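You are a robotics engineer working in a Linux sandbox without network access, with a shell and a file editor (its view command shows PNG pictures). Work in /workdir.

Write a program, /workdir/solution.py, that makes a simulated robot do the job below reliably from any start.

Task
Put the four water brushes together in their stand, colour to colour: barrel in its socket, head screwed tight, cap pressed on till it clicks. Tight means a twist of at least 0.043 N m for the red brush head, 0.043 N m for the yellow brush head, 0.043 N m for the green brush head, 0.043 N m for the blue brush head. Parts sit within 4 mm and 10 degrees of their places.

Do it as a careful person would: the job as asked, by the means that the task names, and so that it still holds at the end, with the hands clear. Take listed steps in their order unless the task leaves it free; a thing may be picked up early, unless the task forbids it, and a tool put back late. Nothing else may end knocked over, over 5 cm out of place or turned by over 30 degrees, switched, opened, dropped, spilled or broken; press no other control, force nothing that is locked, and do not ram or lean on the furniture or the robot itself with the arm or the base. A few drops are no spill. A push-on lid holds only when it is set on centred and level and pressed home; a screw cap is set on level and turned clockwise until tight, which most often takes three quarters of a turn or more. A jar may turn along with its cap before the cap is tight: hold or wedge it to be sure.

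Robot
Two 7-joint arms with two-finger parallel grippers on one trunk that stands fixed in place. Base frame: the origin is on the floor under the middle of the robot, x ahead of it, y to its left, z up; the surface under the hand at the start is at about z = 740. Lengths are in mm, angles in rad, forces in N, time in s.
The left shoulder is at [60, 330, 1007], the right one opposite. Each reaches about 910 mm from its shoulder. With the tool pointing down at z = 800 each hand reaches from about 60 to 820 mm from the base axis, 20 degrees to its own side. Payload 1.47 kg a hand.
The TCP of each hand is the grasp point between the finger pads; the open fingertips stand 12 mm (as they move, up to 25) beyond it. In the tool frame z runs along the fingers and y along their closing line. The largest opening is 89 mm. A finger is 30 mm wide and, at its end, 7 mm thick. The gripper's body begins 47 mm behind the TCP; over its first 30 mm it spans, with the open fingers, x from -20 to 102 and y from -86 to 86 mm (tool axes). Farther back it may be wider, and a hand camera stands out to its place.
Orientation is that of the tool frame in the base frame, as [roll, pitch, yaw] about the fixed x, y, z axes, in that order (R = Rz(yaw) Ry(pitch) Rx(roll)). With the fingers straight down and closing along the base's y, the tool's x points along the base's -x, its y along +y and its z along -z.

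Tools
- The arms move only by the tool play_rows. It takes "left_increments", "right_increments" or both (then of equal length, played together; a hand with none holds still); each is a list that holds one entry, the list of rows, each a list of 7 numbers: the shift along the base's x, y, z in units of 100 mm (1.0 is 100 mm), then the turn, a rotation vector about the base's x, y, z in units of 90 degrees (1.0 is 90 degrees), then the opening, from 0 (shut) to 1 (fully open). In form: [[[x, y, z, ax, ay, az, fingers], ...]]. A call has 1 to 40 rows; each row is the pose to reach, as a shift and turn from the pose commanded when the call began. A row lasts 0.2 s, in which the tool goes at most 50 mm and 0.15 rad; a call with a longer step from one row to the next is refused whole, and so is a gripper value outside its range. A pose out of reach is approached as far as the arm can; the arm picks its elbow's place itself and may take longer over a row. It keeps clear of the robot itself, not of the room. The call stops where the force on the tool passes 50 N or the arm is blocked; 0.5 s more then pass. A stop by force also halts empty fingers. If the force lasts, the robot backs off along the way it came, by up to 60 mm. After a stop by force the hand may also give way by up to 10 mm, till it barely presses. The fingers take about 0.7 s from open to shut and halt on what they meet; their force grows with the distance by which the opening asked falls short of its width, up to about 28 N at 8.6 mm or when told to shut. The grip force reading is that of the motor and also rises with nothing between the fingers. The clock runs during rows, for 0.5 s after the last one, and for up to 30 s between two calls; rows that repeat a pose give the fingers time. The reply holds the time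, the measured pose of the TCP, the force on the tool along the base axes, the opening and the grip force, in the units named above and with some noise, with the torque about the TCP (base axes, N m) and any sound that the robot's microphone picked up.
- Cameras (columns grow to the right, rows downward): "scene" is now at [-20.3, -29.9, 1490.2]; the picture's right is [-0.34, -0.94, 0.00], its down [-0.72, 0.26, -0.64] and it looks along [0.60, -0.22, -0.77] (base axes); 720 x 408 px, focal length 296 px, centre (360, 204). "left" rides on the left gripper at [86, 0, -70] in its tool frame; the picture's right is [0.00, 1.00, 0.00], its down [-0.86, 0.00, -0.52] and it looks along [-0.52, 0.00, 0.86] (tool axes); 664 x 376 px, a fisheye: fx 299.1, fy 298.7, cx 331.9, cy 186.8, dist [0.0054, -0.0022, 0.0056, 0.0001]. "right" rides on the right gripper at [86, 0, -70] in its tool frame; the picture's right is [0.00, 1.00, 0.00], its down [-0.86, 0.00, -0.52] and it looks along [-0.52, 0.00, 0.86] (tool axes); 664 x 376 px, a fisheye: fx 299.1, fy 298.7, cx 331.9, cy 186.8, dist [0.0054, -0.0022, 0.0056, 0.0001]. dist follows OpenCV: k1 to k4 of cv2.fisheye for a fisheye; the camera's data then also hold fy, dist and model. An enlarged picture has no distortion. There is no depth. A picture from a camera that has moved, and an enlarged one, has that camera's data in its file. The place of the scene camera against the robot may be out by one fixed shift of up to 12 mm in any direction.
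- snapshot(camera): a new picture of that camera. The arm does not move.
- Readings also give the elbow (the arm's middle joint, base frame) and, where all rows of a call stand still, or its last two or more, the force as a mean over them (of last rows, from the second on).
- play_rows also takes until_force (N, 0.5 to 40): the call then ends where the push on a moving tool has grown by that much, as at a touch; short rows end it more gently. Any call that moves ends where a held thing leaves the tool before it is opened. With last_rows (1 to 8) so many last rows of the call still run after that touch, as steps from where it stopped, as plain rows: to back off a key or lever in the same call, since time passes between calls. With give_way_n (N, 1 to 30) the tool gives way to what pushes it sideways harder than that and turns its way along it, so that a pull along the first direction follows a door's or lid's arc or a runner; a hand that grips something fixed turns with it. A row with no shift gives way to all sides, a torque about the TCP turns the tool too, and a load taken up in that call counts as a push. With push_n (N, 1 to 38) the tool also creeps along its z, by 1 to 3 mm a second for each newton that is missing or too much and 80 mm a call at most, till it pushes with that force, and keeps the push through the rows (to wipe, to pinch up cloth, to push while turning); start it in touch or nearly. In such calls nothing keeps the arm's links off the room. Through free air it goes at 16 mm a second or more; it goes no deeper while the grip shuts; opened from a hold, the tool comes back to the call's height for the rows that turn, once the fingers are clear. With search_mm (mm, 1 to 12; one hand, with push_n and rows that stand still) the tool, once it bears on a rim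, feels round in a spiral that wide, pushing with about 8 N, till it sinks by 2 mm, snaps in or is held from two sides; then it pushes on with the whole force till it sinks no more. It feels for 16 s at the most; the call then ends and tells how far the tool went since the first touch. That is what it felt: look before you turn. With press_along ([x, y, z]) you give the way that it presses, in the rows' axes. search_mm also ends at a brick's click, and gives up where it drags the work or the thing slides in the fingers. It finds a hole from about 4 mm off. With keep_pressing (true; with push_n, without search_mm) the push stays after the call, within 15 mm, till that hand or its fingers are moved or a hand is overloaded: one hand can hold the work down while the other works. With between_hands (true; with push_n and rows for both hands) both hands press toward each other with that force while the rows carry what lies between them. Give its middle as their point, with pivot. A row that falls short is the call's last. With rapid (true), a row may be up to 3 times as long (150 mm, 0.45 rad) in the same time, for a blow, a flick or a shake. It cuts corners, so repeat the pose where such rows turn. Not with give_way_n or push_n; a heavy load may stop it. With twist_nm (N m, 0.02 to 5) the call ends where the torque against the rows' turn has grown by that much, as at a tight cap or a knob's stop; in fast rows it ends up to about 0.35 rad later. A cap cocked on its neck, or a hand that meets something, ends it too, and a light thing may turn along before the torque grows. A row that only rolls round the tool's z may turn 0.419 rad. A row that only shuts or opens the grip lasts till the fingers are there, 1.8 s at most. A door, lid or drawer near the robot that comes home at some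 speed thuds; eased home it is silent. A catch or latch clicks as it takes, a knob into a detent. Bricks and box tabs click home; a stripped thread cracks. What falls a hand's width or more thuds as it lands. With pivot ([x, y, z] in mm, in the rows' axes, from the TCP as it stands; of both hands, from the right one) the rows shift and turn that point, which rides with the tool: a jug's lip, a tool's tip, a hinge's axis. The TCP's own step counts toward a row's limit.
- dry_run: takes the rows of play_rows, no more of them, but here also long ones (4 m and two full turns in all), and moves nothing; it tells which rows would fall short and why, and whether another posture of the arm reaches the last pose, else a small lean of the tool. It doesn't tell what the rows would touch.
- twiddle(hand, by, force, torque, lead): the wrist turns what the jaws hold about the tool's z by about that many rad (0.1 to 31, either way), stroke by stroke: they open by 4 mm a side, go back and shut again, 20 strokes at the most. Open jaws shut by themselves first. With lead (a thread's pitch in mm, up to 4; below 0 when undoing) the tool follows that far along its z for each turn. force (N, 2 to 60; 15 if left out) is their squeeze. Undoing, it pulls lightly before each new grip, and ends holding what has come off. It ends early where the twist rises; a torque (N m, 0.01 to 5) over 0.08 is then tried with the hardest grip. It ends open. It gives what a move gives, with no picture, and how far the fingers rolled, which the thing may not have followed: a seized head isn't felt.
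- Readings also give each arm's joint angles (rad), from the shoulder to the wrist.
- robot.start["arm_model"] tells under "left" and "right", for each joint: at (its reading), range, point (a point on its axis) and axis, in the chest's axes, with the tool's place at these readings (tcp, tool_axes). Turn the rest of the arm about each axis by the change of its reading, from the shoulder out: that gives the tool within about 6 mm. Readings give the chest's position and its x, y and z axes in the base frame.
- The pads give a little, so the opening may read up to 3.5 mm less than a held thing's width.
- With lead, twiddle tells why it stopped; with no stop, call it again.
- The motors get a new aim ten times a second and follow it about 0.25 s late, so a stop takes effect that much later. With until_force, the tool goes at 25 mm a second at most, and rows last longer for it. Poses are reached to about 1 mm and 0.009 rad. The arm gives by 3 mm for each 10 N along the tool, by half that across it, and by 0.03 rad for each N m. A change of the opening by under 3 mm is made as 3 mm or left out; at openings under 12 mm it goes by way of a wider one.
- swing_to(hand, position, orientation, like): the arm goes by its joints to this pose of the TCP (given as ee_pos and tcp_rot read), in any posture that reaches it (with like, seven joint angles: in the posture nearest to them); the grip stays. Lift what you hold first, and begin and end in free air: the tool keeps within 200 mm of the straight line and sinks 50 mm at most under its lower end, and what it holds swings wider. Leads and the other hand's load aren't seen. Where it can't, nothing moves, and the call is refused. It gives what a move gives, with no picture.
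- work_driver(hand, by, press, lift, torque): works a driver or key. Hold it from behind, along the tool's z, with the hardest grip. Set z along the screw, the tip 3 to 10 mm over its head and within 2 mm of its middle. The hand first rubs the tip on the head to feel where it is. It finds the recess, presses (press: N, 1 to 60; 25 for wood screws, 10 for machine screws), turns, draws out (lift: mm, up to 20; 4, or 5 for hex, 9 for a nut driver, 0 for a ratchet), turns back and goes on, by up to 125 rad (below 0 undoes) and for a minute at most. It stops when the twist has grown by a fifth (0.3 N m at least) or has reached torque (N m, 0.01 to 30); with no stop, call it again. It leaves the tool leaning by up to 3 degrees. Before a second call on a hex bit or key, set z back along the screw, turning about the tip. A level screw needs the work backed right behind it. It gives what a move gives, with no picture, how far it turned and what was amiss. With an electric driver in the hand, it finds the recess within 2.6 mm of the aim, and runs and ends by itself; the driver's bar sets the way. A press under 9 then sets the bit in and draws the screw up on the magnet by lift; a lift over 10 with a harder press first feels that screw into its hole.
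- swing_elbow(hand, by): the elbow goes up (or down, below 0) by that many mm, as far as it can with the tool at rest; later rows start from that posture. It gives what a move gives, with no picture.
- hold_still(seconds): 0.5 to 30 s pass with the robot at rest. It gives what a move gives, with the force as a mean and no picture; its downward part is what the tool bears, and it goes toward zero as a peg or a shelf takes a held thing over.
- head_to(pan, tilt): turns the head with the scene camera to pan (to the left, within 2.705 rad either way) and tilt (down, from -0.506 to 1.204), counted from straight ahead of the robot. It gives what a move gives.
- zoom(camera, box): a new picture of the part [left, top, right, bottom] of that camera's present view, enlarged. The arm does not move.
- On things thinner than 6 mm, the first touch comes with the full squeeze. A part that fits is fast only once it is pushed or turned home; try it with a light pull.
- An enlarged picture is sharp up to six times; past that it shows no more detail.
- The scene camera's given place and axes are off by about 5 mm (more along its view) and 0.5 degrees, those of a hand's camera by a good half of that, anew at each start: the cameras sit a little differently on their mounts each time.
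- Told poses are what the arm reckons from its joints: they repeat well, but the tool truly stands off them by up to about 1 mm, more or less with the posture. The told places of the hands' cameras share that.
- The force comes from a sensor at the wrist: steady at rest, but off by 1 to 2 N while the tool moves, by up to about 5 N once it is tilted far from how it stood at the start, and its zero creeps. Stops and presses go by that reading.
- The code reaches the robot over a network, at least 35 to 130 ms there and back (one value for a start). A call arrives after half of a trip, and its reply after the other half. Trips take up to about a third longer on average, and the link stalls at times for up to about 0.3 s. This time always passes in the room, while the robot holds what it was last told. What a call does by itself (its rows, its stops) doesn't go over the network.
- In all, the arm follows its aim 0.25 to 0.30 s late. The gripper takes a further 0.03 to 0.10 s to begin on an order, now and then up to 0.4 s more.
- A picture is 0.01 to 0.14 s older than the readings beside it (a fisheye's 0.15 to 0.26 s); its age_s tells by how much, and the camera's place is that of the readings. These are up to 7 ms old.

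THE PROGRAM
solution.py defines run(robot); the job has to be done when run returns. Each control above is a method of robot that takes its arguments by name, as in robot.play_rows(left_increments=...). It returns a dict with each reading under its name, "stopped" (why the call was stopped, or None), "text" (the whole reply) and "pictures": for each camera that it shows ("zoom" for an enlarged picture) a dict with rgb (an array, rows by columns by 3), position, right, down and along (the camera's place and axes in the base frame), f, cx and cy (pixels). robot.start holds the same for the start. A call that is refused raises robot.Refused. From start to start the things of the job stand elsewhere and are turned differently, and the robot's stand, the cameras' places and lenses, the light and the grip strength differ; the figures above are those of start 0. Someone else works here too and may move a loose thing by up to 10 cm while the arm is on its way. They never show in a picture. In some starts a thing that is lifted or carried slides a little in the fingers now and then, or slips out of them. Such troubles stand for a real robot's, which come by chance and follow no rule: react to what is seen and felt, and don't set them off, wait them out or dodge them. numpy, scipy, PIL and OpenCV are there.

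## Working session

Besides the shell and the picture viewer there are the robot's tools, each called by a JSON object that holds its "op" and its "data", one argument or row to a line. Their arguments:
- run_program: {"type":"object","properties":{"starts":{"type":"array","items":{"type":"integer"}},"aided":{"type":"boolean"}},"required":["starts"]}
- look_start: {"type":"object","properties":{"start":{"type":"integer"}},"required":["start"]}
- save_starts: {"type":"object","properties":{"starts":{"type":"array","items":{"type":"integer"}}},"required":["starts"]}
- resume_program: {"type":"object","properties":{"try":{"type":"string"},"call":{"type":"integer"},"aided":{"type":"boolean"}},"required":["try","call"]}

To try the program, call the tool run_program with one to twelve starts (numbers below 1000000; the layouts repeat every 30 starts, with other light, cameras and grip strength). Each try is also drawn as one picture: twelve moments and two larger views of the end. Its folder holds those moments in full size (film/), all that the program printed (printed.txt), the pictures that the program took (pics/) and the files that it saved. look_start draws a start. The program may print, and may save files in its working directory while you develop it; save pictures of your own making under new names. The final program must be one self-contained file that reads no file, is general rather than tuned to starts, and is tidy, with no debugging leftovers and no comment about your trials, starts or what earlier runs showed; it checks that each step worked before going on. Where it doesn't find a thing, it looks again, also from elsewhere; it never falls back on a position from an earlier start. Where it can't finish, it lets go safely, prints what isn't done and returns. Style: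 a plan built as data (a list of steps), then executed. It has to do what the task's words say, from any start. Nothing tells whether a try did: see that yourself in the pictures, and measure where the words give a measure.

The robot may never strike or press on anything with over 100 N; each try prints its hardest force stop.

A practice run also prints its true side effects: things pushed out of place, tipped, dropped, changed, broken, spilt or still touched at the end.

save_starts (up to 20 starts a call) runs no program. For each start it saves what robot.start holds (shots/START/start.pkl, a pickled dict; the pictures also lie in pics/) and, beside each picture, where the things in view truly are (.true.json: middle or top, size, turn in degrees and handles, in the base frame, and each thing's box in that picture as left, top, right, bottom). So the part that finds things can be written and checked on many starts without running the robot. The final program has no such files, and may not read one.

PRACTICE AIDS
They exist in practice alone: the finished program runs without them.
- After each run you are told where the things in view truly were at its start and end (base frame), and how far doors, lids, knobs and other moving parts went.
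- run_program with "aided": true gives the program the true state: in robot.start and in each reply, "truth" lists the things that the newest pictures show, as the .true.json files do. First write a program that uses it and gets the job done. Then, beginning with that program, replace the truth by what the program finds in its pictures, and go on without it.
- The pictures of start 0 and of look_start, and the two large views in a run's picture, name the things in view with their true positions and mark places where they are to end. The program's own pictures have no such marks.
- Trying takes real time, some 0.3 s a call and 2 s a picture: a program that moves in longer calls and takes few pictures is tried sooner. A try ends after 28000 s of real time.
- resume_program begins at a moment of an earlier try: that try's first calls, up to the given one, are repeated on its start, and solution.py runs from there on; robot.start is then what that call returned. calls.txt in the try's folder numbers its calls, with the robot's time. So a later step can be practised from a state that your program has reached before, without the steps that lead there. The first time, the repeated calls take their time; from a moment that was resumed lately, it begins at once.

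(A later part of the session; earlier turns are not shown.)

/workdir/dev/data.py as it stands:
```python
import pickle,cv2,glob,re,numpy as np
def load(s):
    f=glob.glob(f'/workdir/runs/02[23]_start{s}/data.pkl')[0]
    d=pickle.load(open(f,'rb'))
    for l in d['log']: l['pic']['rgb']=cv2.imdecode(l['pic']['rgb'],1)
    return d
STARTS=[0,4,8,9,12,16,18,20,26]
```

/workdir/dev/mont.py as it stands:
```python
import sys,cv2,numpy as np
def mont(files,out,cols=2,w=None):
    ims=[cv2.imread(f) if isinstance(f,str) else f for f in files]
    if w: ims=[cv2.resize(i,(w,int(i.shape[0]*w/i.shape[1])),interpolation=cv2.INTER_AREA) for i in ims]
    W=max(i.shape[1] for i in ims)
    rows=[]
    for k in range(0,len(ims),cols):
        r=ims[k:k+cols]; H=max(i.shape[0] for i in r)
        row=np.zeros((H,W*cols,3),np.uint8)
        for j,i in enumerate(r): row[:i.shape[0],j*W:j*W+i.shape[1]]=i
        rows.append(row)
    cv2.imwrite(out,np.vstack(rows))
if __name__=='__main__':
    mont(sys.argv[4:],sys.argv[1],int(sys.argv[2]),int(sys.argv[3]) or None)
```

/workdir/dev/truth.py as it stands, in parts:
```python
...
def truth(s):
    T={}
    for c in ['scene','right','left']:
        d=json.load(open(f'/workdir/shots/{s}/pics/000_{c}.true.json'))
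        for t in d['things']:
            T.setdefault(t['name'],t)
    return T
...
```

```bash
cd /workdir; cat src/e_arm.py; cat dev/collect.py; cat dev/lib.py
```

```text
# -------------------------------------------------------------------- motion

class Dropped(Trouble):
    """The part has left the fingers."""


class Arm:
    """One arm with its gripper and camera; its moves are checked against the bench."""

    def __init__(self, robot, side, bench):
        self.robot, self.side, self.bench = robot, side, bench
        self.other = None
        self.load, self.grip = None, None  # the part held, and its pose in the tool frame
        self.gains, self.offset = 1.0, np.zeros(3)
        self.random = np.random.default_rng(0)
        self.read(robot.start)
        self.aim, self.opening = self.tool, self.width

    def read(self, reply):
        def reading(name):
            return np.array(reply[f"{self.side}_{name}"])
        self.q = reading("joint angles") * SIGNS[self.side]
        self.tool = pose(reading("ee_pos"), Rotation.from_euler("xyz", reading("tcp_rot")).as_matrix())
        self.width, self.force = float(reading("gripper_width")), reading("contact_force")

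    def call(self, control, **arguments):
        reply = getattr(self.robot, control)(**arguments)
        self.read(reply)
        if self.load and (self.width < 7 or "left the tool" in (reply["stopped"] or "")):
            part, self.load, self.aim = self.load, None, self.tool
            part.lose(self.tool @ self.grip)
            raise Dropped(f"the {part} slipped out of the fingers")
        return reply

    # The camera

    def snapshot(self):
        return View(self.robot.snapshot(camera=self.side)["pictures"][self.side], self.gains, self.offset)

    def zoom(self, point, size):
        """An enlarged picture that is `size` across at a point."""
        lens, camera = self.robot.start["pictures"][self.side], self.tool @ CAMERA
        local = (point - camera[:3, 3]) @ camera[:3, :3]
        middle = np.array([lens["cx"], lens["cy"]]) + lens["f"] * angle_between(local, UP) * unit(local[:2])
        half = np.clip(lens["f"] * size / 2 / norm(local), 40, 186)
        middle = np.clip(middle, half, np.array(lens["rgb"].shape[1::-1]) - half)
        box = [int(edge) for edge in (*(middle - half), *(middle + half))]
        return View(self.robot.zoom(camera=self.side, box=box)["pictures"]["zoom"], self.gains, self.offset)

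    # What is in the way

    def balls(self):
        hand = hand_balls(min(self.width, FULL_OPENING))
        return np.concatenate([hand, self.load.balls(self.grip)]) if self.load else hand

    def obstacles(self, *without):
        return self.bench.blocks(self.load, *without) + self.other.as_blocks()

    def as_blocks(self, q=None):
        hand = np.array([(0, 0, -10, 65), (0, 0, -80, 85), (85, 0, -85, 45)])
        middles, radii = arm_balls(self.side, (self.q if q is None else q)[None], hand)
        return [Block(pose(middle), np.zeros(3), radius + 15) for middle, radius in zip(middles[0], radii)]

    def strain(self, q, blocks):
        """A cost for each posture: it rises near obstacles and joint limits, and is inf at them."""
        cost = np.full(len(q), np.inf)
        able = np.flatnonzero(joint_room(q) > 0.16)
        if len(able):
            room = clearance(*arm_balls(self.side, q[able]), blocks).min(1)
            tight = np.maximum(0, 0.55 - joint_room(q[able]))
            cost[able] = np.where(room > 0, np.maximum(0, 1 - room / 30) ** 2 * 4 + tight ** 2 * 20, np.inf)
        return cost

    def reach(self, poses, blocks):
        """Postures for the first pose from which the tool can go straight through the others, and their costs."""
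        first = q = postures(self.side, poses[0])
        cost = self.strain(q, blocks)
        for target in poses[1:]:
            able = np.isfinite(cost)
            if not able.any():
                break
            first, before = first[able], q[able]
            q = follow(self.side, before, target)
            cost = np.maximum(cost[able], self.strain(q, blocks)) + np.nan_to_num(norm(q - before)) ** 2 / 2
        able = np.isfinite(cost)
        return first[able], cost[able]

    def route(self, goal, blocks, tries):
        """Postures joined by free joint lines from here to the goal, grown as two random trees; or None."""
        balls = self.balls()
        ends = clearance(*arm_balls(self.side, np.array([self.q, goal]), balls), blocks)
        needed = np.minimum(ends.min(0) - 2, 14)
        tcps = tool_pose(self.side, np.array([self.q, goal]))[:, :3, 3]
        low, high = ([230, -900, 0], [1000, 350, 1100]) if self.load else ([60, -900, 0], [1000, 600, 1400])
        low, high = np.minimum(low, tcps.min(0) - 20), np.maximum(high, tcps.max(0) + 20)

        def free(start, end):
            line = joint_line(start, end)
            tcp = tool_pose(self.side, line)[:, :3, 3]
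            return np.all((low < tcp) & (tcp < high)) and all(
                np.all(clearance(*arm_balls(self.side, line[some], balls), blocks) > needed)
                for some in (slice(None, None, 6), slice(None)))

        if free(self.q, goal):
            return [goal]
        trees = [[self.q]], [[goal]]
        for attempt in range(tries):
            spread = 0.25 + attempt / tries
            wish = self.q + (goal - self.q) * self.random.uniform(-0.1, 1.1) + self.random.normal(0, spread, 7)
            grown, facing = trees[attempt % 2], trees[1 - attempt % 2]
            branch = min(grown, key=lambda path: norm((path[-1] - wish) * LEVERS))
            wish = branch[-1] + (wish - branch[-1]) * min(1, 0.8 / norm(wish - branch[-1]))
            if joint_room(wish) < 0.16 or not free(branch[-1], wish):
                continue
            grown.append(branch + [wish])
            for partner in sorted(facing, key=lambda path: norm((path[-1] - wish) * LEVERS))[:2]:
                if free(wish, partner[-1]):
                    path = (grown[-1] + partner[::-1])[::-1 if attempt % 2 else 1]
                    short, at = [], 0
                    while at < len(path) - 1:
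                        at = next(i for i in range(len(path) - 1, at, -1) if i == at + 1 or free(path[at], path[i]))
                        short.append(path[at])
                    return short
        return None

    # Moves

    def swing(self, goal):
        """Go along the joint line to a posture, in pieces that the robot takes as they are."""
        for _ in range(12):
            line = joint_line(self.q, goal)
            tcp = tool_pose(self.side, line)[:, :3, 3]
            end = len(line) - 1
            while end > 1 and (np.abs(line[end] - self.q).max() > 1.9
                               or norm(tcp[:end + 1] - np.linspace(tcp[0], tcp[end], end + 1)).max() > 130
                               or tcp[:end + 1, 2].min() < min(tcp[0, 2], tcp[end, 2]) - 30):
                end = max(1, int(end * 0.7))
            target = tool_pose(self.side, line[end])
            reply = self.call("swing_to", hand=self.side, position=target[:3, 3].tolist(),
                              orientation=roll_pitch_yaw(target), like=(line[end] * SIGNS[self.side]).tolist())
            self.aim = self.tool if reply["stopped"] else target
            if reply["stopped"]:
                raise Trouble(f"the {self.side} arm was stopped on its way")
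            if np.abs(self.q - line[end]).max() > 0.5:
                return False
            if end == len(line) - 1:
                return True
        return False

    def travel(self, goals, costs=0.0):
        """Go to one of several postures, preferring near and easy ones."""
        blocks = self.obstacles()
        choice = []
        for q in goals[np.argsort(costs + norm((goals - self.q) * LEVERS) / 700)]:
            if len(choice) < 6 and all(norm(q - taken) > 0.45 for taken in choice):
                choice.append(q)
        for goal, tries in [(q, 0) for q in choice[:2]] + [(q, count) for count in (80, 500) for q in choice]:
            path = self.route(goal, blocks, tries)
            try:
                if path and all(self.swing(q) for q in path):
                    return
            except self.robot.Refused:
                continue
        raise Trouble(f"no free way for the {self.side} arm")

    def glide(self, target, step=20.0, rest=1, **options):
        """Move the tool in a straight line; returns the robot's reply."""
        shift, spin = target[:3, 3] - self.aim[:3, 3], turn_between(self.aim, target)
        count = int(np.clip(np.ceil(max(norm(shift) / step, norm(spin) / 0.12)), 1, 40 - rest))
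        rows = [[*map(float, np.r_[shift / 100, spin / (np.pi / 2)] * min(1, row / count)),
                 float(min(1, self.opening / FULL_OPENING))] for row in range(1, count + rest + 1)]
        reply = self.call("play_rows", **{f"{self.side}_increments": [rows]}, **options)
        arrived = not reply["stopped"] and "out of reach" not in reply["text"]
        self.aim = target if arrived else self.tool
        return reply

    def set_opening(self, opening):
        self.opening = opening
        self.glide(self.aim, rest=2)

    def park(self):
        rest = np.array([-0.25, -0.85, 0.25, 2.3, 0.0, 1.5, 0.0])
        if norm(self.tool[:3, 3] - tool_pose(self.side, rest)[:3, 3]) > 30:
            self.travel(*self.reach_rest(rest))

    def reach_rest(self, rest):
        goals = np.tile(rest, (3, 1))
        goals[:, 6] = np.clip(self.q[6], -2.3, 2.3), 0, -np.sign(self.q[6]) * 1.5
        return goals, 0.0

class B0:
    def __init__(s,wall):
        I=np.eye(4)
        s.b=[block(I,[700,wall+700,TABLE-300],[620,700,300]),block(I,[600,wall+700,TABLE],[450,700,60]),block(I,[400,wall-500,1000],[1500,500,1000]),
             block(I,[-80,0,900],[0,0,650],70),block(I,[60,330,700],[0,0,170],62),block(I,[60,-330,700],[0,0,170],62)]
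    def card(s,x):
        s.b.append(block(pose([x,0,TABLE],about(1,np.radians(35))),[200,0,150],[200,900,400]))
    def blocks(s,*w): return list(s.b)
def eye_pose(eye,target,roll):
    return pose(eye,frame(target-eye,heading(roll)))@np.linalg.inv(CAMERA)
def go_look(a,eye,target,rolls):
    bl=a.obstacles(); Q=[];C=[]
    for r in rolls:
        T=eye_pose(eye,target,r)
        hb=a.balls()
        if clearance(apply(T,hb[:,:3]),hb[:,3],bl).min()<12: continue
        q,c=a.reach([T],bl); Q.append(q); C.append(c)
    if not Q or not sum(map(len,Q)): return False
    a.travel(np.concatenate(Q),np.concatenate(C)); return True
def run(robot):
    import pickle,time
    P=robot.start['pictures']; g={h:colour_gains(View(P[h])) for h in('left','right')}
    wall=side_wall(View(P['right'],g['right'])); b=B0(wall); print(wall)
    T={t['name']:t for t in robot.start['truth']}
    dx=T['stamp frame']['centre'][0]-555 if 'stamp frame' in T else 50
    b.card(780+dx)
    A={h:Arm(robot,h,b) for h in g}; A['left'].other=A['right']; A['right'].other=A['left']
    log=[]
    def keep(tag,a,r,name):
        log.append(dict(tag=tag,side=a.side,tool=a.tool,q=a.q,width=a.width,pic=r['pictures'][name]))
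        for t in r['truth']: T[t['name']]=t
    class Spy:
        Refused=robot.Refused; start=robot.start
        def __getattr__(s,n):
            def f(**k):
                t=time.time()
                try: r=getattr(robot,n)(**k)
                except robot.Refused as e: print('REFUSED',n,e); raise
                if n in('zoom','snapshot'): keep(Spy.tag,A[k['camera']],r,'zoom' if n=='zoom' else k['camera'])
                elif n=='swing_to':
                    pass
                return r
            return f
    for a in A.values(): a.robot=Spy()
    A['right'].park()
    for h,spots in(('left',[(400,60),(640,30)]),('right',[(400,-190),(650,-200),(650,max(-430,wall+130)),(400,max(-430,wall+130))])):
        a=A[h]; a.other.park()
        for i,(x,y) in enumerate(spots):
            e=np.array([x+dx,y,1090.]); ok=go_look(a,e,e-UP,np.radians([-90,-60,-120])); Spy.tag='survey'; a.snapshot()
            if i==0: Spy.tag='fingers'; a.zoom(apply(a.tool,[0,0,5]),135)
        parts=[t for n,t in T.items() if ('head' in n or 'cap' in n or n=='green brush barrel') and (t['centre'][1]>-90)==(h=='left')]
        for t in sorted(parts,key=lambda t:t['centre'][0]):
            c=np.array(t['centre']); Spy.tag=t['name']; n=0
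            az0=np.arctan2(*(SHOULDER[h]-c)[1::-1])
            for az in(1.2,-1.2,0.5,-0.5,0):
                e=c+210*unit(UP+0.36*heading(az0+az))
                if n<2 and go_look(a,e,c,az0+np.radians([90,45,135,0,180])): a.zoom(c+np.random.normal(0,3,3),150 if 'barrel' in t['name'] else 100); n+=1
    for l in log: l['pic']['rgb']=cv2.imencode('.jpg',l['pic']['rgb'],[1,97,cv2.IMWRITE_JPEG_SAMPLING_FACTOR,cv2.IMWRITE_JPEG_SAMPLING_FACTOR_444])[1]
    pickle.dump(dict(log=log,truth=T,start={h:P[h] for h in g}),open('data.pkl','wb'))
import glob,sys,time
sys.path.insert(0,'/workdir/dev')
exec(''.join(open(f).read() for f in sorted(glob.glob('/workdir/src/*.py'))))
from data import *
from mont import mont
np.set_printoptions(precision=2,suppress=True,linewidth=170)
def draw(view,pieces,M,im=None,col=(0,255,255)):
    im=np.ascontiguousarray(view.rgb[...,::-1]).copy() if im is None else im
    for p in pieces:
        pts,_=outline(apply(M,p.corners),view.eye,100)
        for x,y in view.pixels(pts): cv2.circle(im,(int(round(x*4)),int(round(y*4))),3,col,-1,cv2.LINE_AA,2)
    return im
def gains_of(d): return {h:colour_gains(View(d['start'][h])) for h in('left','right')}
```

```bash
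cd /workdir; cat dev/data.py dev/t_part.py dev/t_surv.py dev/truth.py dev/mont.py; ls runs | tail -20; ls shots | wc -l
```

```text
import pickle,cv2,glob,re,numpy as np
def load(s):
    f=glob.glob(f'/workdir/runs/02[23]_start{s}/data.pkl')[0]
    d=pickle.load(open(f,'rb'))
    for l in d['log']: l['pic']['rgb']=cv2.imdecode(l['pic']['rgb'],1)
    return d
STARTS=[0,4,8,9,12,16,18,20,26]
from lib import *
def calib(d,g):
    off={}
    for l in d['log']:
        if l['tag']=='fingers':
            v=View(l['pic'],g[l['side']]); f=fit(finger_pieces(l['width']),l['tool'],[v],(4,4,4,.002,.002,.002),5,doubt=0.01)
            off[l['side']]=(l['tool'][:3,3]-f.pose[:3,3])@v.axes
    return off
LEN=dict(barrel=103,head=49,cap=44)
if __name__=='__main__':
  R=[];ims=[]
  for s in STARTS:
    d=load(s); g=gains_of(d); off=calib(d,g)
    for name in dict.fromkeys(l['tag'] for l in d['log'] if 'brush' in l['tag']):
        L=[l for l in d['log'] if l['tag']==name]; side=L[0]['side']
        V=[View(l['pic'],g[side],off[side]) for l in L]; c=np.array(d['truth'][name]['centre'])
        P=Part(name.split()[0],name.split()[2]); t=time.time()
        vote=Vote(V,[c[0]-64,c[1]-64,742],[c[0]+64,c[1]+64,790],2.5)
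        f=P.search(V,vote,[])
        if f is None: print(s,name,'NONE'); continue
        e=apply(f.pose,UP*LEN[P.kind]/2)-c
        rev=max([x.agreement for x in P.fits if x.pose[:3,2]@f.pose[:3,2]<0.5]+[0])
        R.append((s,name,side,e,f,V,P))
        if norm(e)>4 or f.agreement<0.7 or f.agreement-rev<0.07:
            print(s,side,name,len(V),e,'ag %.2f rev %.2f seen %.2f tilt %.0f/%d t %.1f'%(f.agreement,rev,f.seen,np.degrees(np.arccos(f.pose[2,2])),d['truth'][name]['tilt'],time.time()-t))
            ims+=[draw(v,P.pieces,f.pose) for v in V]
    for h in off:
        E=[r[3] for r in R if r[0]==s and r[2]==h]
        if E: print('  ',s,h,len(E),'mean',np.mean(E,0),'sd',np.std(E,0),'off',off[h])
  E=np.array([r[3] for r in R]); print(np.median(E,0),E.std(0),np.mean([r[4].agreement for r in R]))
  if ims: mont(ims[:24],'/workdir/pics/m1.png',6,280)
  import pickle; pickle.dump([(r[0],r[1],r[4].pose) for r in R],open('/workdir/dev/fits.pkl','wb'))
from t_part import *
def plan_view(b,V):
    P=grid(np.arange(180,1000,1.5),np.arange(-700,400,1.5),748)
    C=np.array([np.where(v.shows(P)[...,None],v.colours(P),np.nan) for v in V])
    import warnings; warnings.simplefilter('ignore')
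    im=np.nan_to_num(np.nanmedian(C,0))[::-1,::-1,::-1].clip(0,255).astype(np.uint8).copy()
    px=lambda p:np.c_[(400-p[:,1])/1.5-1,(1000-p[:,0])/1.5-1]
    for bl,col in [(x,(255,255,0)) for x in b.boards+b.stand_blocks()+b.part_blocks()]+[(x,(0,0,255)) for x in b.clutter]:
        pts=apply(bl.pose,np.array(list(itertools.product(*[(-h-bl.radius,h+bl.radius) for h in bl.half]))))
        cv2.polylines(im,[cv2.convexHull(np.round(px(pts)).astype(np.int32))],True,col,1)
    for f in b.cards: cv2.polylines(im,[np.round(px(apply(f.pose,np.array([[-60,-218,-165],[-60,218,-165.]])))).astype(np.int32)],False,(255,0,255),1)
    cv2.polylines(im,[np.round(px(np.array([[200,b.wall],[1000,b.wall]]))).astype(np.int32)],False,(255,0,255),1)
    for x,y in px(b.bare).astype(int): im[y-1:y+1,x-1:x+1]=(0,128,0)
    return im
def report(s,b,T):
    print(s,'wall',b.wall,'stand',b.stand[:2,3]-T['brush stand']['centre'][:2],round(np.degrees(np.arctan2(b.stand[1,0],b.stand[0,0]))-T['brush stand']['yaw'],1),
      'boards',len(b.boards),[(x.pose[:2,3]-T[n]['centre'][:2]) for x,n in zip((b.boards[0],b.boards[3]),('barrel board','peg board'))],'cards',len(b.cards),'clutter',len(b.clutter))
    for (c,k),p in b.parts.items():
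        tt=T[f'{c} brush {k}']
        if p.pose is None: print('   ',p,'NOT FOUND'); continue
        e=apply(p.pose,UP*LEN[k]/2)-tt['centre']; dt=np.degrees(np.arccos(p.pose[2,2]))-tt['tilt']
        if norm(e)>4 or (abs(dt)>12 and k!='cap'): print('   ',p,e,round(dt))
if __name__=='__main__':
  ims=[]
  for s in [int(a) for a in sys.argv[1:]] or STARTS:
    d=load(s); g=gains_of(d); off=calib(d,g); T=d['truth']
    V=[]
    for l in d['log']:
        if l['tag']=='survey':
            scr=[block(l['tool'],[0,y*(44.4+5),-8],[16,5,22],1.5) for y in(1,-1)]+[block(l['tool'],[0,y*70,-45],[18,28,25],2) for y in(1,-1)]
            V.append(View(l['pic'],g[l['side']],off[l['side']],scr))
    b=Bench(side_wall(View(d['start']['right'],g['right']))); t=time.time(); b.map(V); print('t %.1f'%(time.time()-t),end=' ')
    report(s,b,T); ims.append(plan_view(b,V))
  mont(ims,'/workdir/pics/m1.png',3,600)
import json,glob,pickle
def truth(s):
    T={}
    for c in ['scene','right','left']:
        d=json.load(open(f'/workdir/shots/{s}/pics/000_{c}.true.json'))
        for t in d['things']:
            T.setdefault(t['name'],t)
    return T
def start(s):
    return pickle.load(open(f'/workdir/shots/{s}/start.pkl','rb'))
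if __name__=='__main__':
    for s in range(30):
        T=truth(s); d=start(s)
        print('---',s,d['left_ee_pos'],d['right_ee_pos'],d['chest position'])
        print('  '+' | '.join(f"{n.replace('brush ','')} {[int(v) for v in t['centre']]} y{t['yaw']:.0f} t{t['tilt']}" for n,t in T.items() if 'stamp' not in n and 'thumb' not in n and ('brush' in n or 'board' in n)))
import sys,cv2,numpy as np
def mont(files,out,cols=2,w=None):
    ims=[cv2.imread(f) if isinstance(f,str) else f for f in files]
    if w: ims=[cv2.resize(i,(w,int(i.shape[0]*w/i.shape[1])),interpolation=cv2.INTER_AREA) for i in ims]
    W=max(i.shape[1] for i in ims)
    rows=[]
    for k in range(0,len(ims),cols):
        r=ims[k:k+cols]; H=max(i.shape[0] for i in r)
        row=np.zeros((H,W*cols,3),np.uint8)
        for j,i in enumerate(r): row[:i.shape[0],j*W:j*W+i.shape[1]]=i
        rows.append(row)
    cv2.imwrite(out,np.vstack(rows))
if __name__=='__main__':
    mont(sys.argv[4:],sys.argv[1],int(sys.argv[2]),int(sys.argv[3]) or None)
014_start0
015_start0
016_start0
017_start0
018_start0
019_start0
020_start0
021_start0
022_start0
023_start12
023_start16
023_start18
023_start20
023_start26
023_start4
023_start8
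023_start9
024_start16
024_start18
024_start9
30
```

View /workdir/start0/pics/000_scene.png

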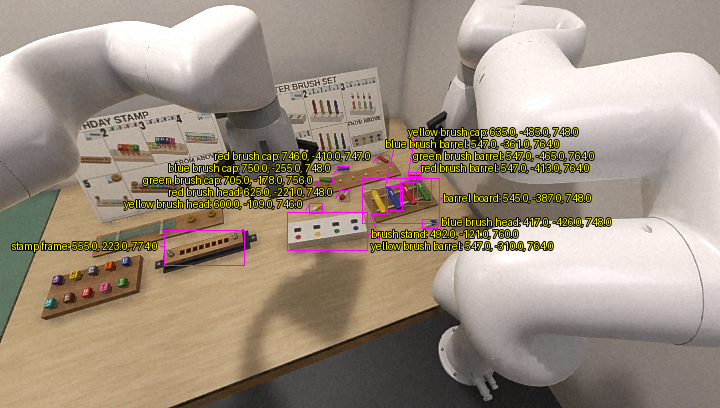

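```bash
cd /workdir/dev; python3 -c "
from truth import *
for s in range(30):
    T=truth(s)
    f=lambda n:(' '.join(str(int(v)) for v in T[n]['centre'][:2])+' y%d'%T[n]['yaw']) if n in T else '?'
    sm=[t['centre'] for n,t in T.items() if 'head' in n or 'cap' in n]
    print(s,'stand',f('brush stand'),'| bb',f('barrel board'),'| small',len(sm),'x',int(min(c[0] for c in sm)),int(max(c[0] for c in sm)),'y',int(min(c[1] for c in sm)),int(max(c[1] for c in sm)))
print(T['red brush cap'])
"
```

```text
0 stand 492 -121 y-99 | bb 545 -387 y-90 | small 8 x 417 750 y -485 -94
1 stand 477 -134 y-1 | bb 545 -387 y-90 | small 8 x 424 720 y -521 22
2 stand 441 -99 y-24 | bb 480 -324 y-101 | small 8 x 496 765 y -547 52
3 stand 544 -25 y10 | bb 595 -387 y-90 | small 8 x 475 798 y -547 24
4 stand 555 -167 y-90 | bb 434 -456 y-121 | small 8 x 438 753 y -404 -54
5 stand 471 -31 y124 | bb 556 -319 y-89 | small 8 x 420 729 y -503 41
6 stand 489 -58 y-144 | bb 553 -415 y-87 | small 8 x 514 797 y -243 -9
7 stand 456 -63 y-157 | bb 545 -337 y-90 | small 8 x 451 766 y -434 32
8 stand 571 -172 y0 | bb ? | small 8 x 549 840 y -496 -1
9 stand 546 44 y-102 | bb 494 -305 y-79 | small 8 x 507 759 y -402 79
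10 stand 466 0 y4 | bb 473 -371 y-101 | small 8 x 427 767 y -395 66
11 stand 508 -21 y-128 | bb 550 -278 y-91 | small 8 x 454 745 y -276 154
12 stand 515 -3 y172 | bb 577 -417 y-99 | small 8 x 499 808 y -412 -77
13 stand 506 -16 y107 | bb 425 -307 y-88 | small 8 x 599 755 y -356 74
14 stand 424 -39 y-38 | bb 464 -295 y-103 | small 8 x 525 758 y -429 -27
15 stand 529 -29 y60 | bb 595 -337 y-90 | small 8 x 502 813 y -417 53
16 stand 574 -172 y-81 | bb 451 -466 y-110 | small 8 x 397 738 y -552 -175
17 stand 495 23 y-78 | bb 470 -305 y-89 | small 8 x 393 757 y -453 45
18 stand 491 -156 y-110 | bb 483 -447 y-95 | small 8 x 518 762 y -608 -130
19 stand 518 53 y-73 | bb 520 -317 y-84 | small 8 x 568 774 y -207 81
20 stand 563 12 y-107 | bb 473 -331 y-87 | small 8 x 386 738 y -418 41
21 stand 622 42 y-94 | bb 595 -287 y-90 | small 7 x 448 801 y -385 157
22 stand 484 -118 y122 | bb 529 -395 y-93 | small 8 x 643 770 y -496 46
23 stand 610 -141 y92 | bb 521 -469 y-73 | small 8 x 446 796 y -567 -35
24 stand 490 10 y-81 | bb 548 -366 y-79 | small 8 x 587 743 y -430 67
25 stand 538 -16 y60 | bb 511 -297 y-77 | small 8 x 668 784 y -287 134
26 stand 450 -19 y167 | bb 428 -224 y-113 | small 8 x 591 758 y -487 -22
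27 stand 553 11 y178 | bb 645 -337 y-90 | small 8 x 503 845 y -416 71
28 stand 539 -38 y-86 | bb 547 -353 y-90 | small 8 x 322 741 y -393 34
29 stand 598 -10 y98 | bb 470 -282 y-68 | small 8 x 568 790 y -445 83
{'name': 'red brush cap', 'centre': [768.0, -234.0, 747.0], 'size': [15.0, 15.0, 44.0], 'yaw': -178.0, 'tilt': 90, 'foot_top_z': [739.0, 756.0], 'box': [355, 152, 369, 159]}
```

```bash
cd /workdir; cat dev/plan0.py | head -120; tail -30 runs/021_start0/calls.txt | cut -c1-220
```

```text
ARM=[('R2',0,(0,80,0),58),('R2',0,(0,75,65),52),('R2',0,(0,25,130),50),('R2',0,(0,0,190),50),
     ('R3',1,(-45,0,-50),50),('R3',1,(0,0,0),54),('R3',1,(0,-50,0),50),('R4',1,(0,-95,0),48),('R4',1,(-40,-100,35),40),('R4',1,(-77,-90,75),44),('R4',1,(-77,-45,75),46),('R4',1,(-77,0,80),50),('R4',1,(-77,0,135),46),('R4',1,(-77,0,185),46),
     ('R5',2,(0,-15,-120),40),('R5',2,(0,-60,-65),32),('R5',2,(0,-62,0),42),('R6',2,(0,-5,0),46),('R6',2,(0,25,0),44),('R6',2,(-76,0,-10),46),('R6',2,(-76,0,45),44),('R6',2,(-76,0,100),44),('R6',2,(-76,0,160),52)]
RAD=np.array([a[3] for a in ARM],float)
def spheres(h,f):
    O=[SH[h],f['E'],f['W']]
    return np.stack([O[o]+f[k]@(np.array(c,float)*[1,SG[h][0],1]) for k,o,c,r in ARM],-2)
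def clear0(h,q,wall=-597):
    f=fk(h,q); S=np.concatenate([spheres(h,f),(f["P"]+f["R"]@[0,0,-50])[...,None,:]],-2); r=np.r_[RAD,50]
    return (np.minimum(np.minimum(S[...,1]-wall,S[...,2]-740),860-S[...,0])-r).min(-1)
def swing_ok(h,path):
    P=fk(h,path)['P']; a,b=P[:,:1],P[:,-1:]; d=b-a
    t=np.clip(((P-a)*d).sum(-1)/((d*d).sum(-1)+1e-6),0,1)
    return np.linalg.norm(P-a-t[...,None]*d,axis=-1).max(1), np.minimum(a[:,0,2],b[:,0,2])-P[...,2].min(1)
def goto(b,h,p,R,show=False):
    q0=np.array(b.last[h+'_joint angles']); Q=ik(h,np.array(p,float),R)
    path=q0+(Q-q0)[:,None]*np.linspace(0,1,25)[:,None]
    dev,sink=swing_ok(h,path)
    c=clear0(h,path); cost=np.abs(Q-q0).sum(1)*10-np.minimum(c.min(1),20)*5-np.minimum(c[:,-1],60)+300*np.maximum(0,.4-np.minimum(Q*SG[h]-LO,HI-Q*SG[h])).sum(1)+np.maximum(0,dev-170)*10+np.maximum(0,sink-35)*10
    for i in np.argsort(cost)[::5][:3]:
        print('try',Q[i].round(2),c[i].min().round(),c[i,-1].round(),dev[i].round(),sink[i].round())
        if c[i].min()<0: continue
        try: return b.swing(h,p,R,Q[i])
        except b.r.Refused as e: print('refused',e)
def camto(c,d,up):
    d=np.array(d,float); d/=np.linalg.norm(d); up=np.array(up,float); up-=d*(up@d); up/=np.linalg.norm(up)
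    R=frame(0.8545*d-0.5195*(-up),-0.5195*d-0.8545*(-up))
    return np.array(c,float)-R@[86,0,-70],R
def dirv(a): return np.array([np.cos(np.radians(a)),np.sin(np.radians(a)),0])
UP=np.array([0,0,1.])
def aim(b,cam,P,size):
    p,R=b.pose(cam); c=p+R@[86,0,-70]; d=R.T@(np.array(P)-c); z=d@[-.5195,0,.8545]; x=d[1]; y=d@[-.8545,0,-.5195]
    r=np.hypot(x,y); t=np.arctan2(r,z); u=332+299*t*x/r; v=187+299*t*y/r; h=299*size/2/np.linalg.norm(d)
    return b.r.zoom(camera=cam,box=[int(max(0,u-h)),int(max(0,v-h)),int(min(664,u+h)),int(min(376,v+h))])
def aims(b,P,size):
    c=b.r.start['pictures']['scene'] if 'scene' in b.r.start.get('pictures',{}) else b.r.snapshot(camera='scene')['pictures']['scene']
    d=np.array(P)-c['position']; z=d@c['along']; u=c['cx']+c['f']*(d@c['right'])/z; v=c['cy']+c['f']*(d@c['down'])/z; h=c['f']*size/2/z
    return b.r.zoom(camera='scene',box=[int(u-h),int(v-h),int(u+h),int(v+h)])
def tru(b,name):
    for r in (b.r.snapshot(camera='scene'),b.r.snapshot(camera='left'),b.r.snapshot(camera='right')):
        for t in r['truth']:
            if t['name']==name: return t
def lean(a,th):
    a=np.array(a,float); u=UP-a*a[2]; u/=np.linalg.norm(u); th=np.radians(th)
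    return frame(-a*np.sin(th)-u*np.cos(th),-a*np.cos(th)+u*np.sin(th))
def resume(robot):
    b=Rb.__new__(Rb); b.r=robot; b.log=[]; b.last=robot.hold_still(seconds=0.5); b.g={h:b.last[h+'_gripper_width']/88.8 for h in('left','right')}; b.cmd={h:b.pose(h) for h in('left','right')}
    return b
143 230.4 s play_rows
144 234.7 s swing_to
145 235.7 s play_rows
146 235.8 s zoom
147 240.1 s play_rows
148 240.2 s zoom
149 241.5 s play_rows
150 242.7 s play_rows
151 244.0 s play_rows
152 245.2 s play_rows
153 246.4 s play_rows
154 247.7 s play_rows
155 248.9 s play_rows
156 250.2 s play_rows
157 251.5 s play_rows
158 252.8 s play_rows
159 254.0 s play_rows
160 255.3 s play_rows
161 255.3 s zoom
162 255.4 s snapshot
163 255.6 s snapshot
164 255.7 s snapshot
165 257.1 s play_rows
166 257.2 s zoom
167 257.3 s snapshot
168 257.4 s snapshot
169 257.5 s snapshot
170 257.6 s zoom
171 257.7 s snapshot
172 257.8 s zoom
```

```bash
cd /workdir; grep -l twiddle runs/*/calls.txt; for f in $(grep -l twiddle runs/*/calls.txt); do d=$(dirname $f); echo "== $d"; ls $d | tr '\n' ' '; grep -i -E "twist|rolled|stroke" $d/printed.txt | cut -c1-330 | tail -6; done
```

```text
runs/006_start0/calls.txt
runs/016_start0/calls.txt
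runs/017_start0/calls.txt
runs/018_start0/calls.txt
runs/019_start0/calls.txt
runs/020_start0/calls.txt
runs/021_start0/calls.txt
== runs/006_start0
calls.txt film film.png pics printed.txt solution.py ## tw 0.68 [] ['stopped', 'text', 'time', 'left_ee_pos', 'left_tcp_rot', 'left_contact_force', 'left_mean force', 'left_torque', 'left_gripper_width', 'left_gripper_force', 'left_joint angles', 'left_elbow', 'right_ee_pos', 'right_tcp_rot', 'right_contact_force', 'right_mean force', 'right_torque', 'right_gripper_width', 'right_
fingers rolled: 0.0
strokes: 0
== runs/016_start0
calls.txt film film.png pics printed.txt solution.py tw left t 88.1 [503.3, -95.4, 874.9] [-3.14, 0.003, -1.906] F [0.0, 0.4, 0.3] T [-0.07, 0.01, 0.0] w 25.9 0.1 q [0.595, 0.583, 0.22, 1.518, -0.141, 1.058, -1.056] stop None {'fingers rolled': 3.997, 'strokes': 2}
tw left t 106.5 [503.2, -94.4, 874.6] [-3.142, -0.003, -2.749] F [0.1, 0.0, 0.0] T [0.0, 0.01, 0.0] w 25.9 0.1 q [0.429, 0.613, 0.435, 1.517, -0.276, 1.073, -1.822] stop None {'fingers rolled': 3.997, 'strokes': 3}
tw left t 123.7 [502.5, -94.6, 873.6] [-3.142, -0.003, 2.702] F [0.3, 0.3, -0.2] T [-0.05, 0.04, 0.0] w 25.9 0.0 q [0.295, 0.665, 0.627, 1.508, -0.415, 1.108, -2.574] stop None {'fingers rolled': 3.997, 'strokes': 2}
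tw left t 150.4 [502.5, -94.4, 873.3] [3.136, 0.0, -1.291] F [-0.1, -0.1, -0.2] T [0.01, 0.0, 0.0] w 25.9 0.3 q [0.56, 0.586, 0.262, 1.522, -0.161, 1.058, -0.433] stop None {'fingers rolled': 3.997, 'strokes': 3}
tw left t 174.8 [503.2, -95.5, 872.9] [3.138, -0.004, -1.134] F [0.0, -0.1, -0.1] T [0.0, -0.01, 0.0] w 25.9 0.0 q [0.569, 0.586, 0.251, 1.525, -0.154, 1.047, -0.278] stop the twist at the wrist rose to the torque asked for {'fingers rolled': 2.775, 'strokes': 4}
tw left t 186.5 [503.2, -95.9, 873.0] [3.138, -0.005, -1.232] F [-0.1, -0.2, -0.5] T [0.02, -0.01, -0.01] w 25.9 0.1 q [0.555, 0.588, 0.271, 1.522, -0.166, 1.051, -0.368] stop the twist at the wrist rose to the torque asked for {'fingers rolled': 0.017, 'strokes': 2}
== runs/017_start0
calls.txt film film.png pics printed.txt solution.py strokes: 2
stopped: the twist at the wrist rose to the torque asked for
tw 0.25 left t 272.0 [502.8, -94.8, 873.2] [3.142, -0.006, -2.603] F [-0.3, 0.1, -0.1] T [-0.03, -0.05, 0.0] w 26.4 0.1 q [0.365, 0.637, 0.525, 1.513, -0.339, 1.084, -1.639] stop the twist at the wrist rose to the torque asked for {'fingers rolled': 0.803, 'strokes': 2}
fingers rolled: 0.803
strokes: 2
stopped: the twist at the wrist rose to the torque asked for
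== runs/018_start0
calls.txt film film.png pics printed.txt solution.py == runs/019_start0
calls.txt film film.png pics printed.txt solution.py == runs/020_start0
calls.txt film film.png pics printed.txt solution.py == runs/021_start0
calls.txt film film.png pics printed.txt solution.py 
```

```bash
cd /workdir; grep -v "^$" runs/017_start0/printed.txt | cut -c1-260 | grep -v -E "^(left|right|chest|head)_? ?" | head -50; grep -n -A22 "^def run" runs/017_start0/solution.py | cut -c1-200 | tail -40;  grep -n -A14 "^def run" runs/016_start0/solution.py | cut -c1-200 | tail -20
```

```text
tw 0.06 left t 198.9 [502.9, -95.9, 872.8] [3.142, -0.004, -1.33] F [0.0, 0.1, -0.5] T [-0.01, 0.0, 0.0] w 25.9 0.1 q [0.543, 0.592, 0.288, 1.522, -0.182, 1.052, -0.457] stop the twist at the wrist rose to the torque asked for {'fingers rolled': 0.035, 'stroke
fingers rolled: 0.035
strokes: 2
stopped: the twist at the wrist rose to the torque asked for
{'name': 'yellow brush head', 'centre': [503.0, -95.0, 868.0], 'size': [17.0, 17.0, 49.0], 'yaw': 151.0, 'tilt': 0, 'foot_top_z': [843.0, 892.0]}
tw 0.07 left t 210.2 [503.0, -95.8, 872.7] [-3.141, -0.004, -1.435] F [-0.1, -0.1, -0.1] T [0.0, -0.01, 0.0] w 25.9 0.1 q [0.527, 0.593, 0.307, 1.522, -0.194, 1.054, -0.553] stop the twist at the wrist rose to the torque asked for {'fingers rolled': 0.017, 'st
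fingers rolled: 0.017
strokes: 2
stopped: the twist at the wrist rose to the torque asked for
{'name': 'yellow brush head', 'centre': [503.0, -95.0, 868.0], 'size': [17.0, 17.0, 49.0], 'yaw': 151.0, 'tilt': 0, 'foot_top_z': [843.0, 892.0]}
tw 0.08 left t 222.0 [502.7, -95.9, 872.7] [-3.142, -0.002, -1.618] F [0.0, 0.2, -0.1] T [-0.03, 0.0, 0.0] w 26.4 0.1 q [0.503, 0.599, 0.342, 1.522, -0.216, 1.056, -0.723] stop the twist at the wrist rose to the torque asked for {'fingers rolled': 0.14, 'strok
4
fingers rolled: 0.14
strokes: 2
stopped: the twist at the wrist rose to the torque asked for
{'name': 'yellow brush head', 'centre': [503.0, -95.0, 868.0], 'size': [17.0, 17.0, 49.0], 'yaw': 151.0, 'tilt': 0, 'foot_top_z': [843.0, 892.0]}
tw 0.10 left t 233.4 [502.5, -96.0, 872.7] [3.142, -0.003, -1.763] F [0.1, -0.1, -0.2] T [0.0, 0.0, 0.01] w 25.6 0.1 q [0.482, 0.604, 0.368, 1.522, -0.234, 1.059, -0.859] stop the twist at the wrist rose to the torque asked for {'fingers rolled': 0.017, 'strok
6
fingers rolled: 0.017
strokes: 2
stopped: the twist at the wrist rose to the torque asked for
{'name': 'yellow brush head', 'centre': [503.0, -95.0, 868.0], 'size': [17.0, 17.0, 49.0], 'yaw': 151.0, 'tilt': 0, 'foot_top_z': [843.0, 892.0]}
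tw 0.13 left t 244.9 [502.5, -95.9, 872.3] [3.141, -0.004, -1.913] F [-0.2, 0.1, -0.2] T [-0.02, -0.03, 0.0] w 25.9 0.1 q [0.459, 0.607, 0.398, 1.522, -0.251, 1.061, -0.998] stop the twist at the wrist rose to the torque asked for {'fingers rolled': 0.017, 'st
fingers rolled: 0.017
strokes: 2
stopped: the twist at the wrist rose to the torque asked for
{'name': 'yellow brush head', 'centre': [503.0, -95.0, 868.0], 'size': [17.0, 17.0, 49.0], 'yaw': 151.0, 'tilt': 0, 'foot_top_z': [843.0, 892.0]}
tw 0.17 left t 256.3 [502.5, -95.5, 872.3] [-3.14, -0.005, -2.078] F [0.0, 0.1, -0.1] T [-0.03, 0.01, 0.0] w 25.9 0.1 q [0.435, 0.613, 0.429, 1.522, -0.272, 1.065, -1.154] stop the twist at the wrist rose to the torque asked for {'fingers rolled': 0.035, 'stro
fingers rolled: 0.035
strokes: 2
stopped: the twist at the wrist rose to the torque asked for
{'name': 'yellow brush head', 'centre': [503.0, -95.0, 868.0], 'size': [17.0, 17.0, 49.0], 'yaw': 151.0, 'tilt': 0, 'foot_top_z': [843.0, 892.0]}
tw 0.25 left t 272.0 [502.8, -94.8, 873.2] [3.142, -0.006, -2.603] F [-0.3, 0.1, -0.1] T [-0.03, -0.05, 0.0] w 26.4 0.1 q [0.365, 0.637, 0.525, 1.513, -0.339, 1.084, -1.639] stop the twist at the wrist rose to the torque asked for {'fingers rolled': 0.803, 'st
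fingers rolled: 0.803
strokes: 2
stopped: the twist at the wrist rose to the torque asked for
{'name': 'yellow brush head', 'centre': [503.0, -95.0, 868.0], 'size': [17.0, 17.0, 49.0], 'yaw': 151.0, 'tilt': 0, 'foot_top_z': [843.0, 892.0]}
111:def run(robot):
112-    b=Rb.__new__(Rb); b.r=robot; b.log=[]; b.last=robot.hold_still(seconds=0.5); b.g={h:b.last[h+'_gripper_width']/88.8 for h in('left','right')}; b.cmd={h:b.pose(h) for h in('left','right')}
113-    h='left'; S=np.array([503,-95,851.])
114-    for tq in (0.06,0.07,0.08,0.1,0.13,0.17,0.25):
115-        r=b.note(robot.twiddle(hand=h,by=1,lead=1.4,torque=tq),h,'tw %.2f'%tq); print(r['text'][-700:]); t=tru(b,'yellow brush head'); print(t)
111:def run(robot):
112-    b=Rb(robot); h='left'
113-    S=np.array([503,-95,851.])
114-    p,R=b.pose(h); b.move(h,p-R[:,2]*50)
115-    R=frame(-UP,dirv(120)); p=S+UP*25
116-    goto(b,h,p+UP*70,R); b.move(h,p+UP*10,R,g=30); b.move(h,p,R,step=4,until_force=4); aim(b,h,S,50); aim(b,'right',S,50)
117-    for i in range(6):
118-        r=b.note(robot.twiddle(hand=h,by=4,lead=1.8,torque=0.05),h,'tw'); aim(b,'right',S,50); t=tru(b,'yellow brush head'); print(t['centre'],t['yaw'],t['tilt'])
```

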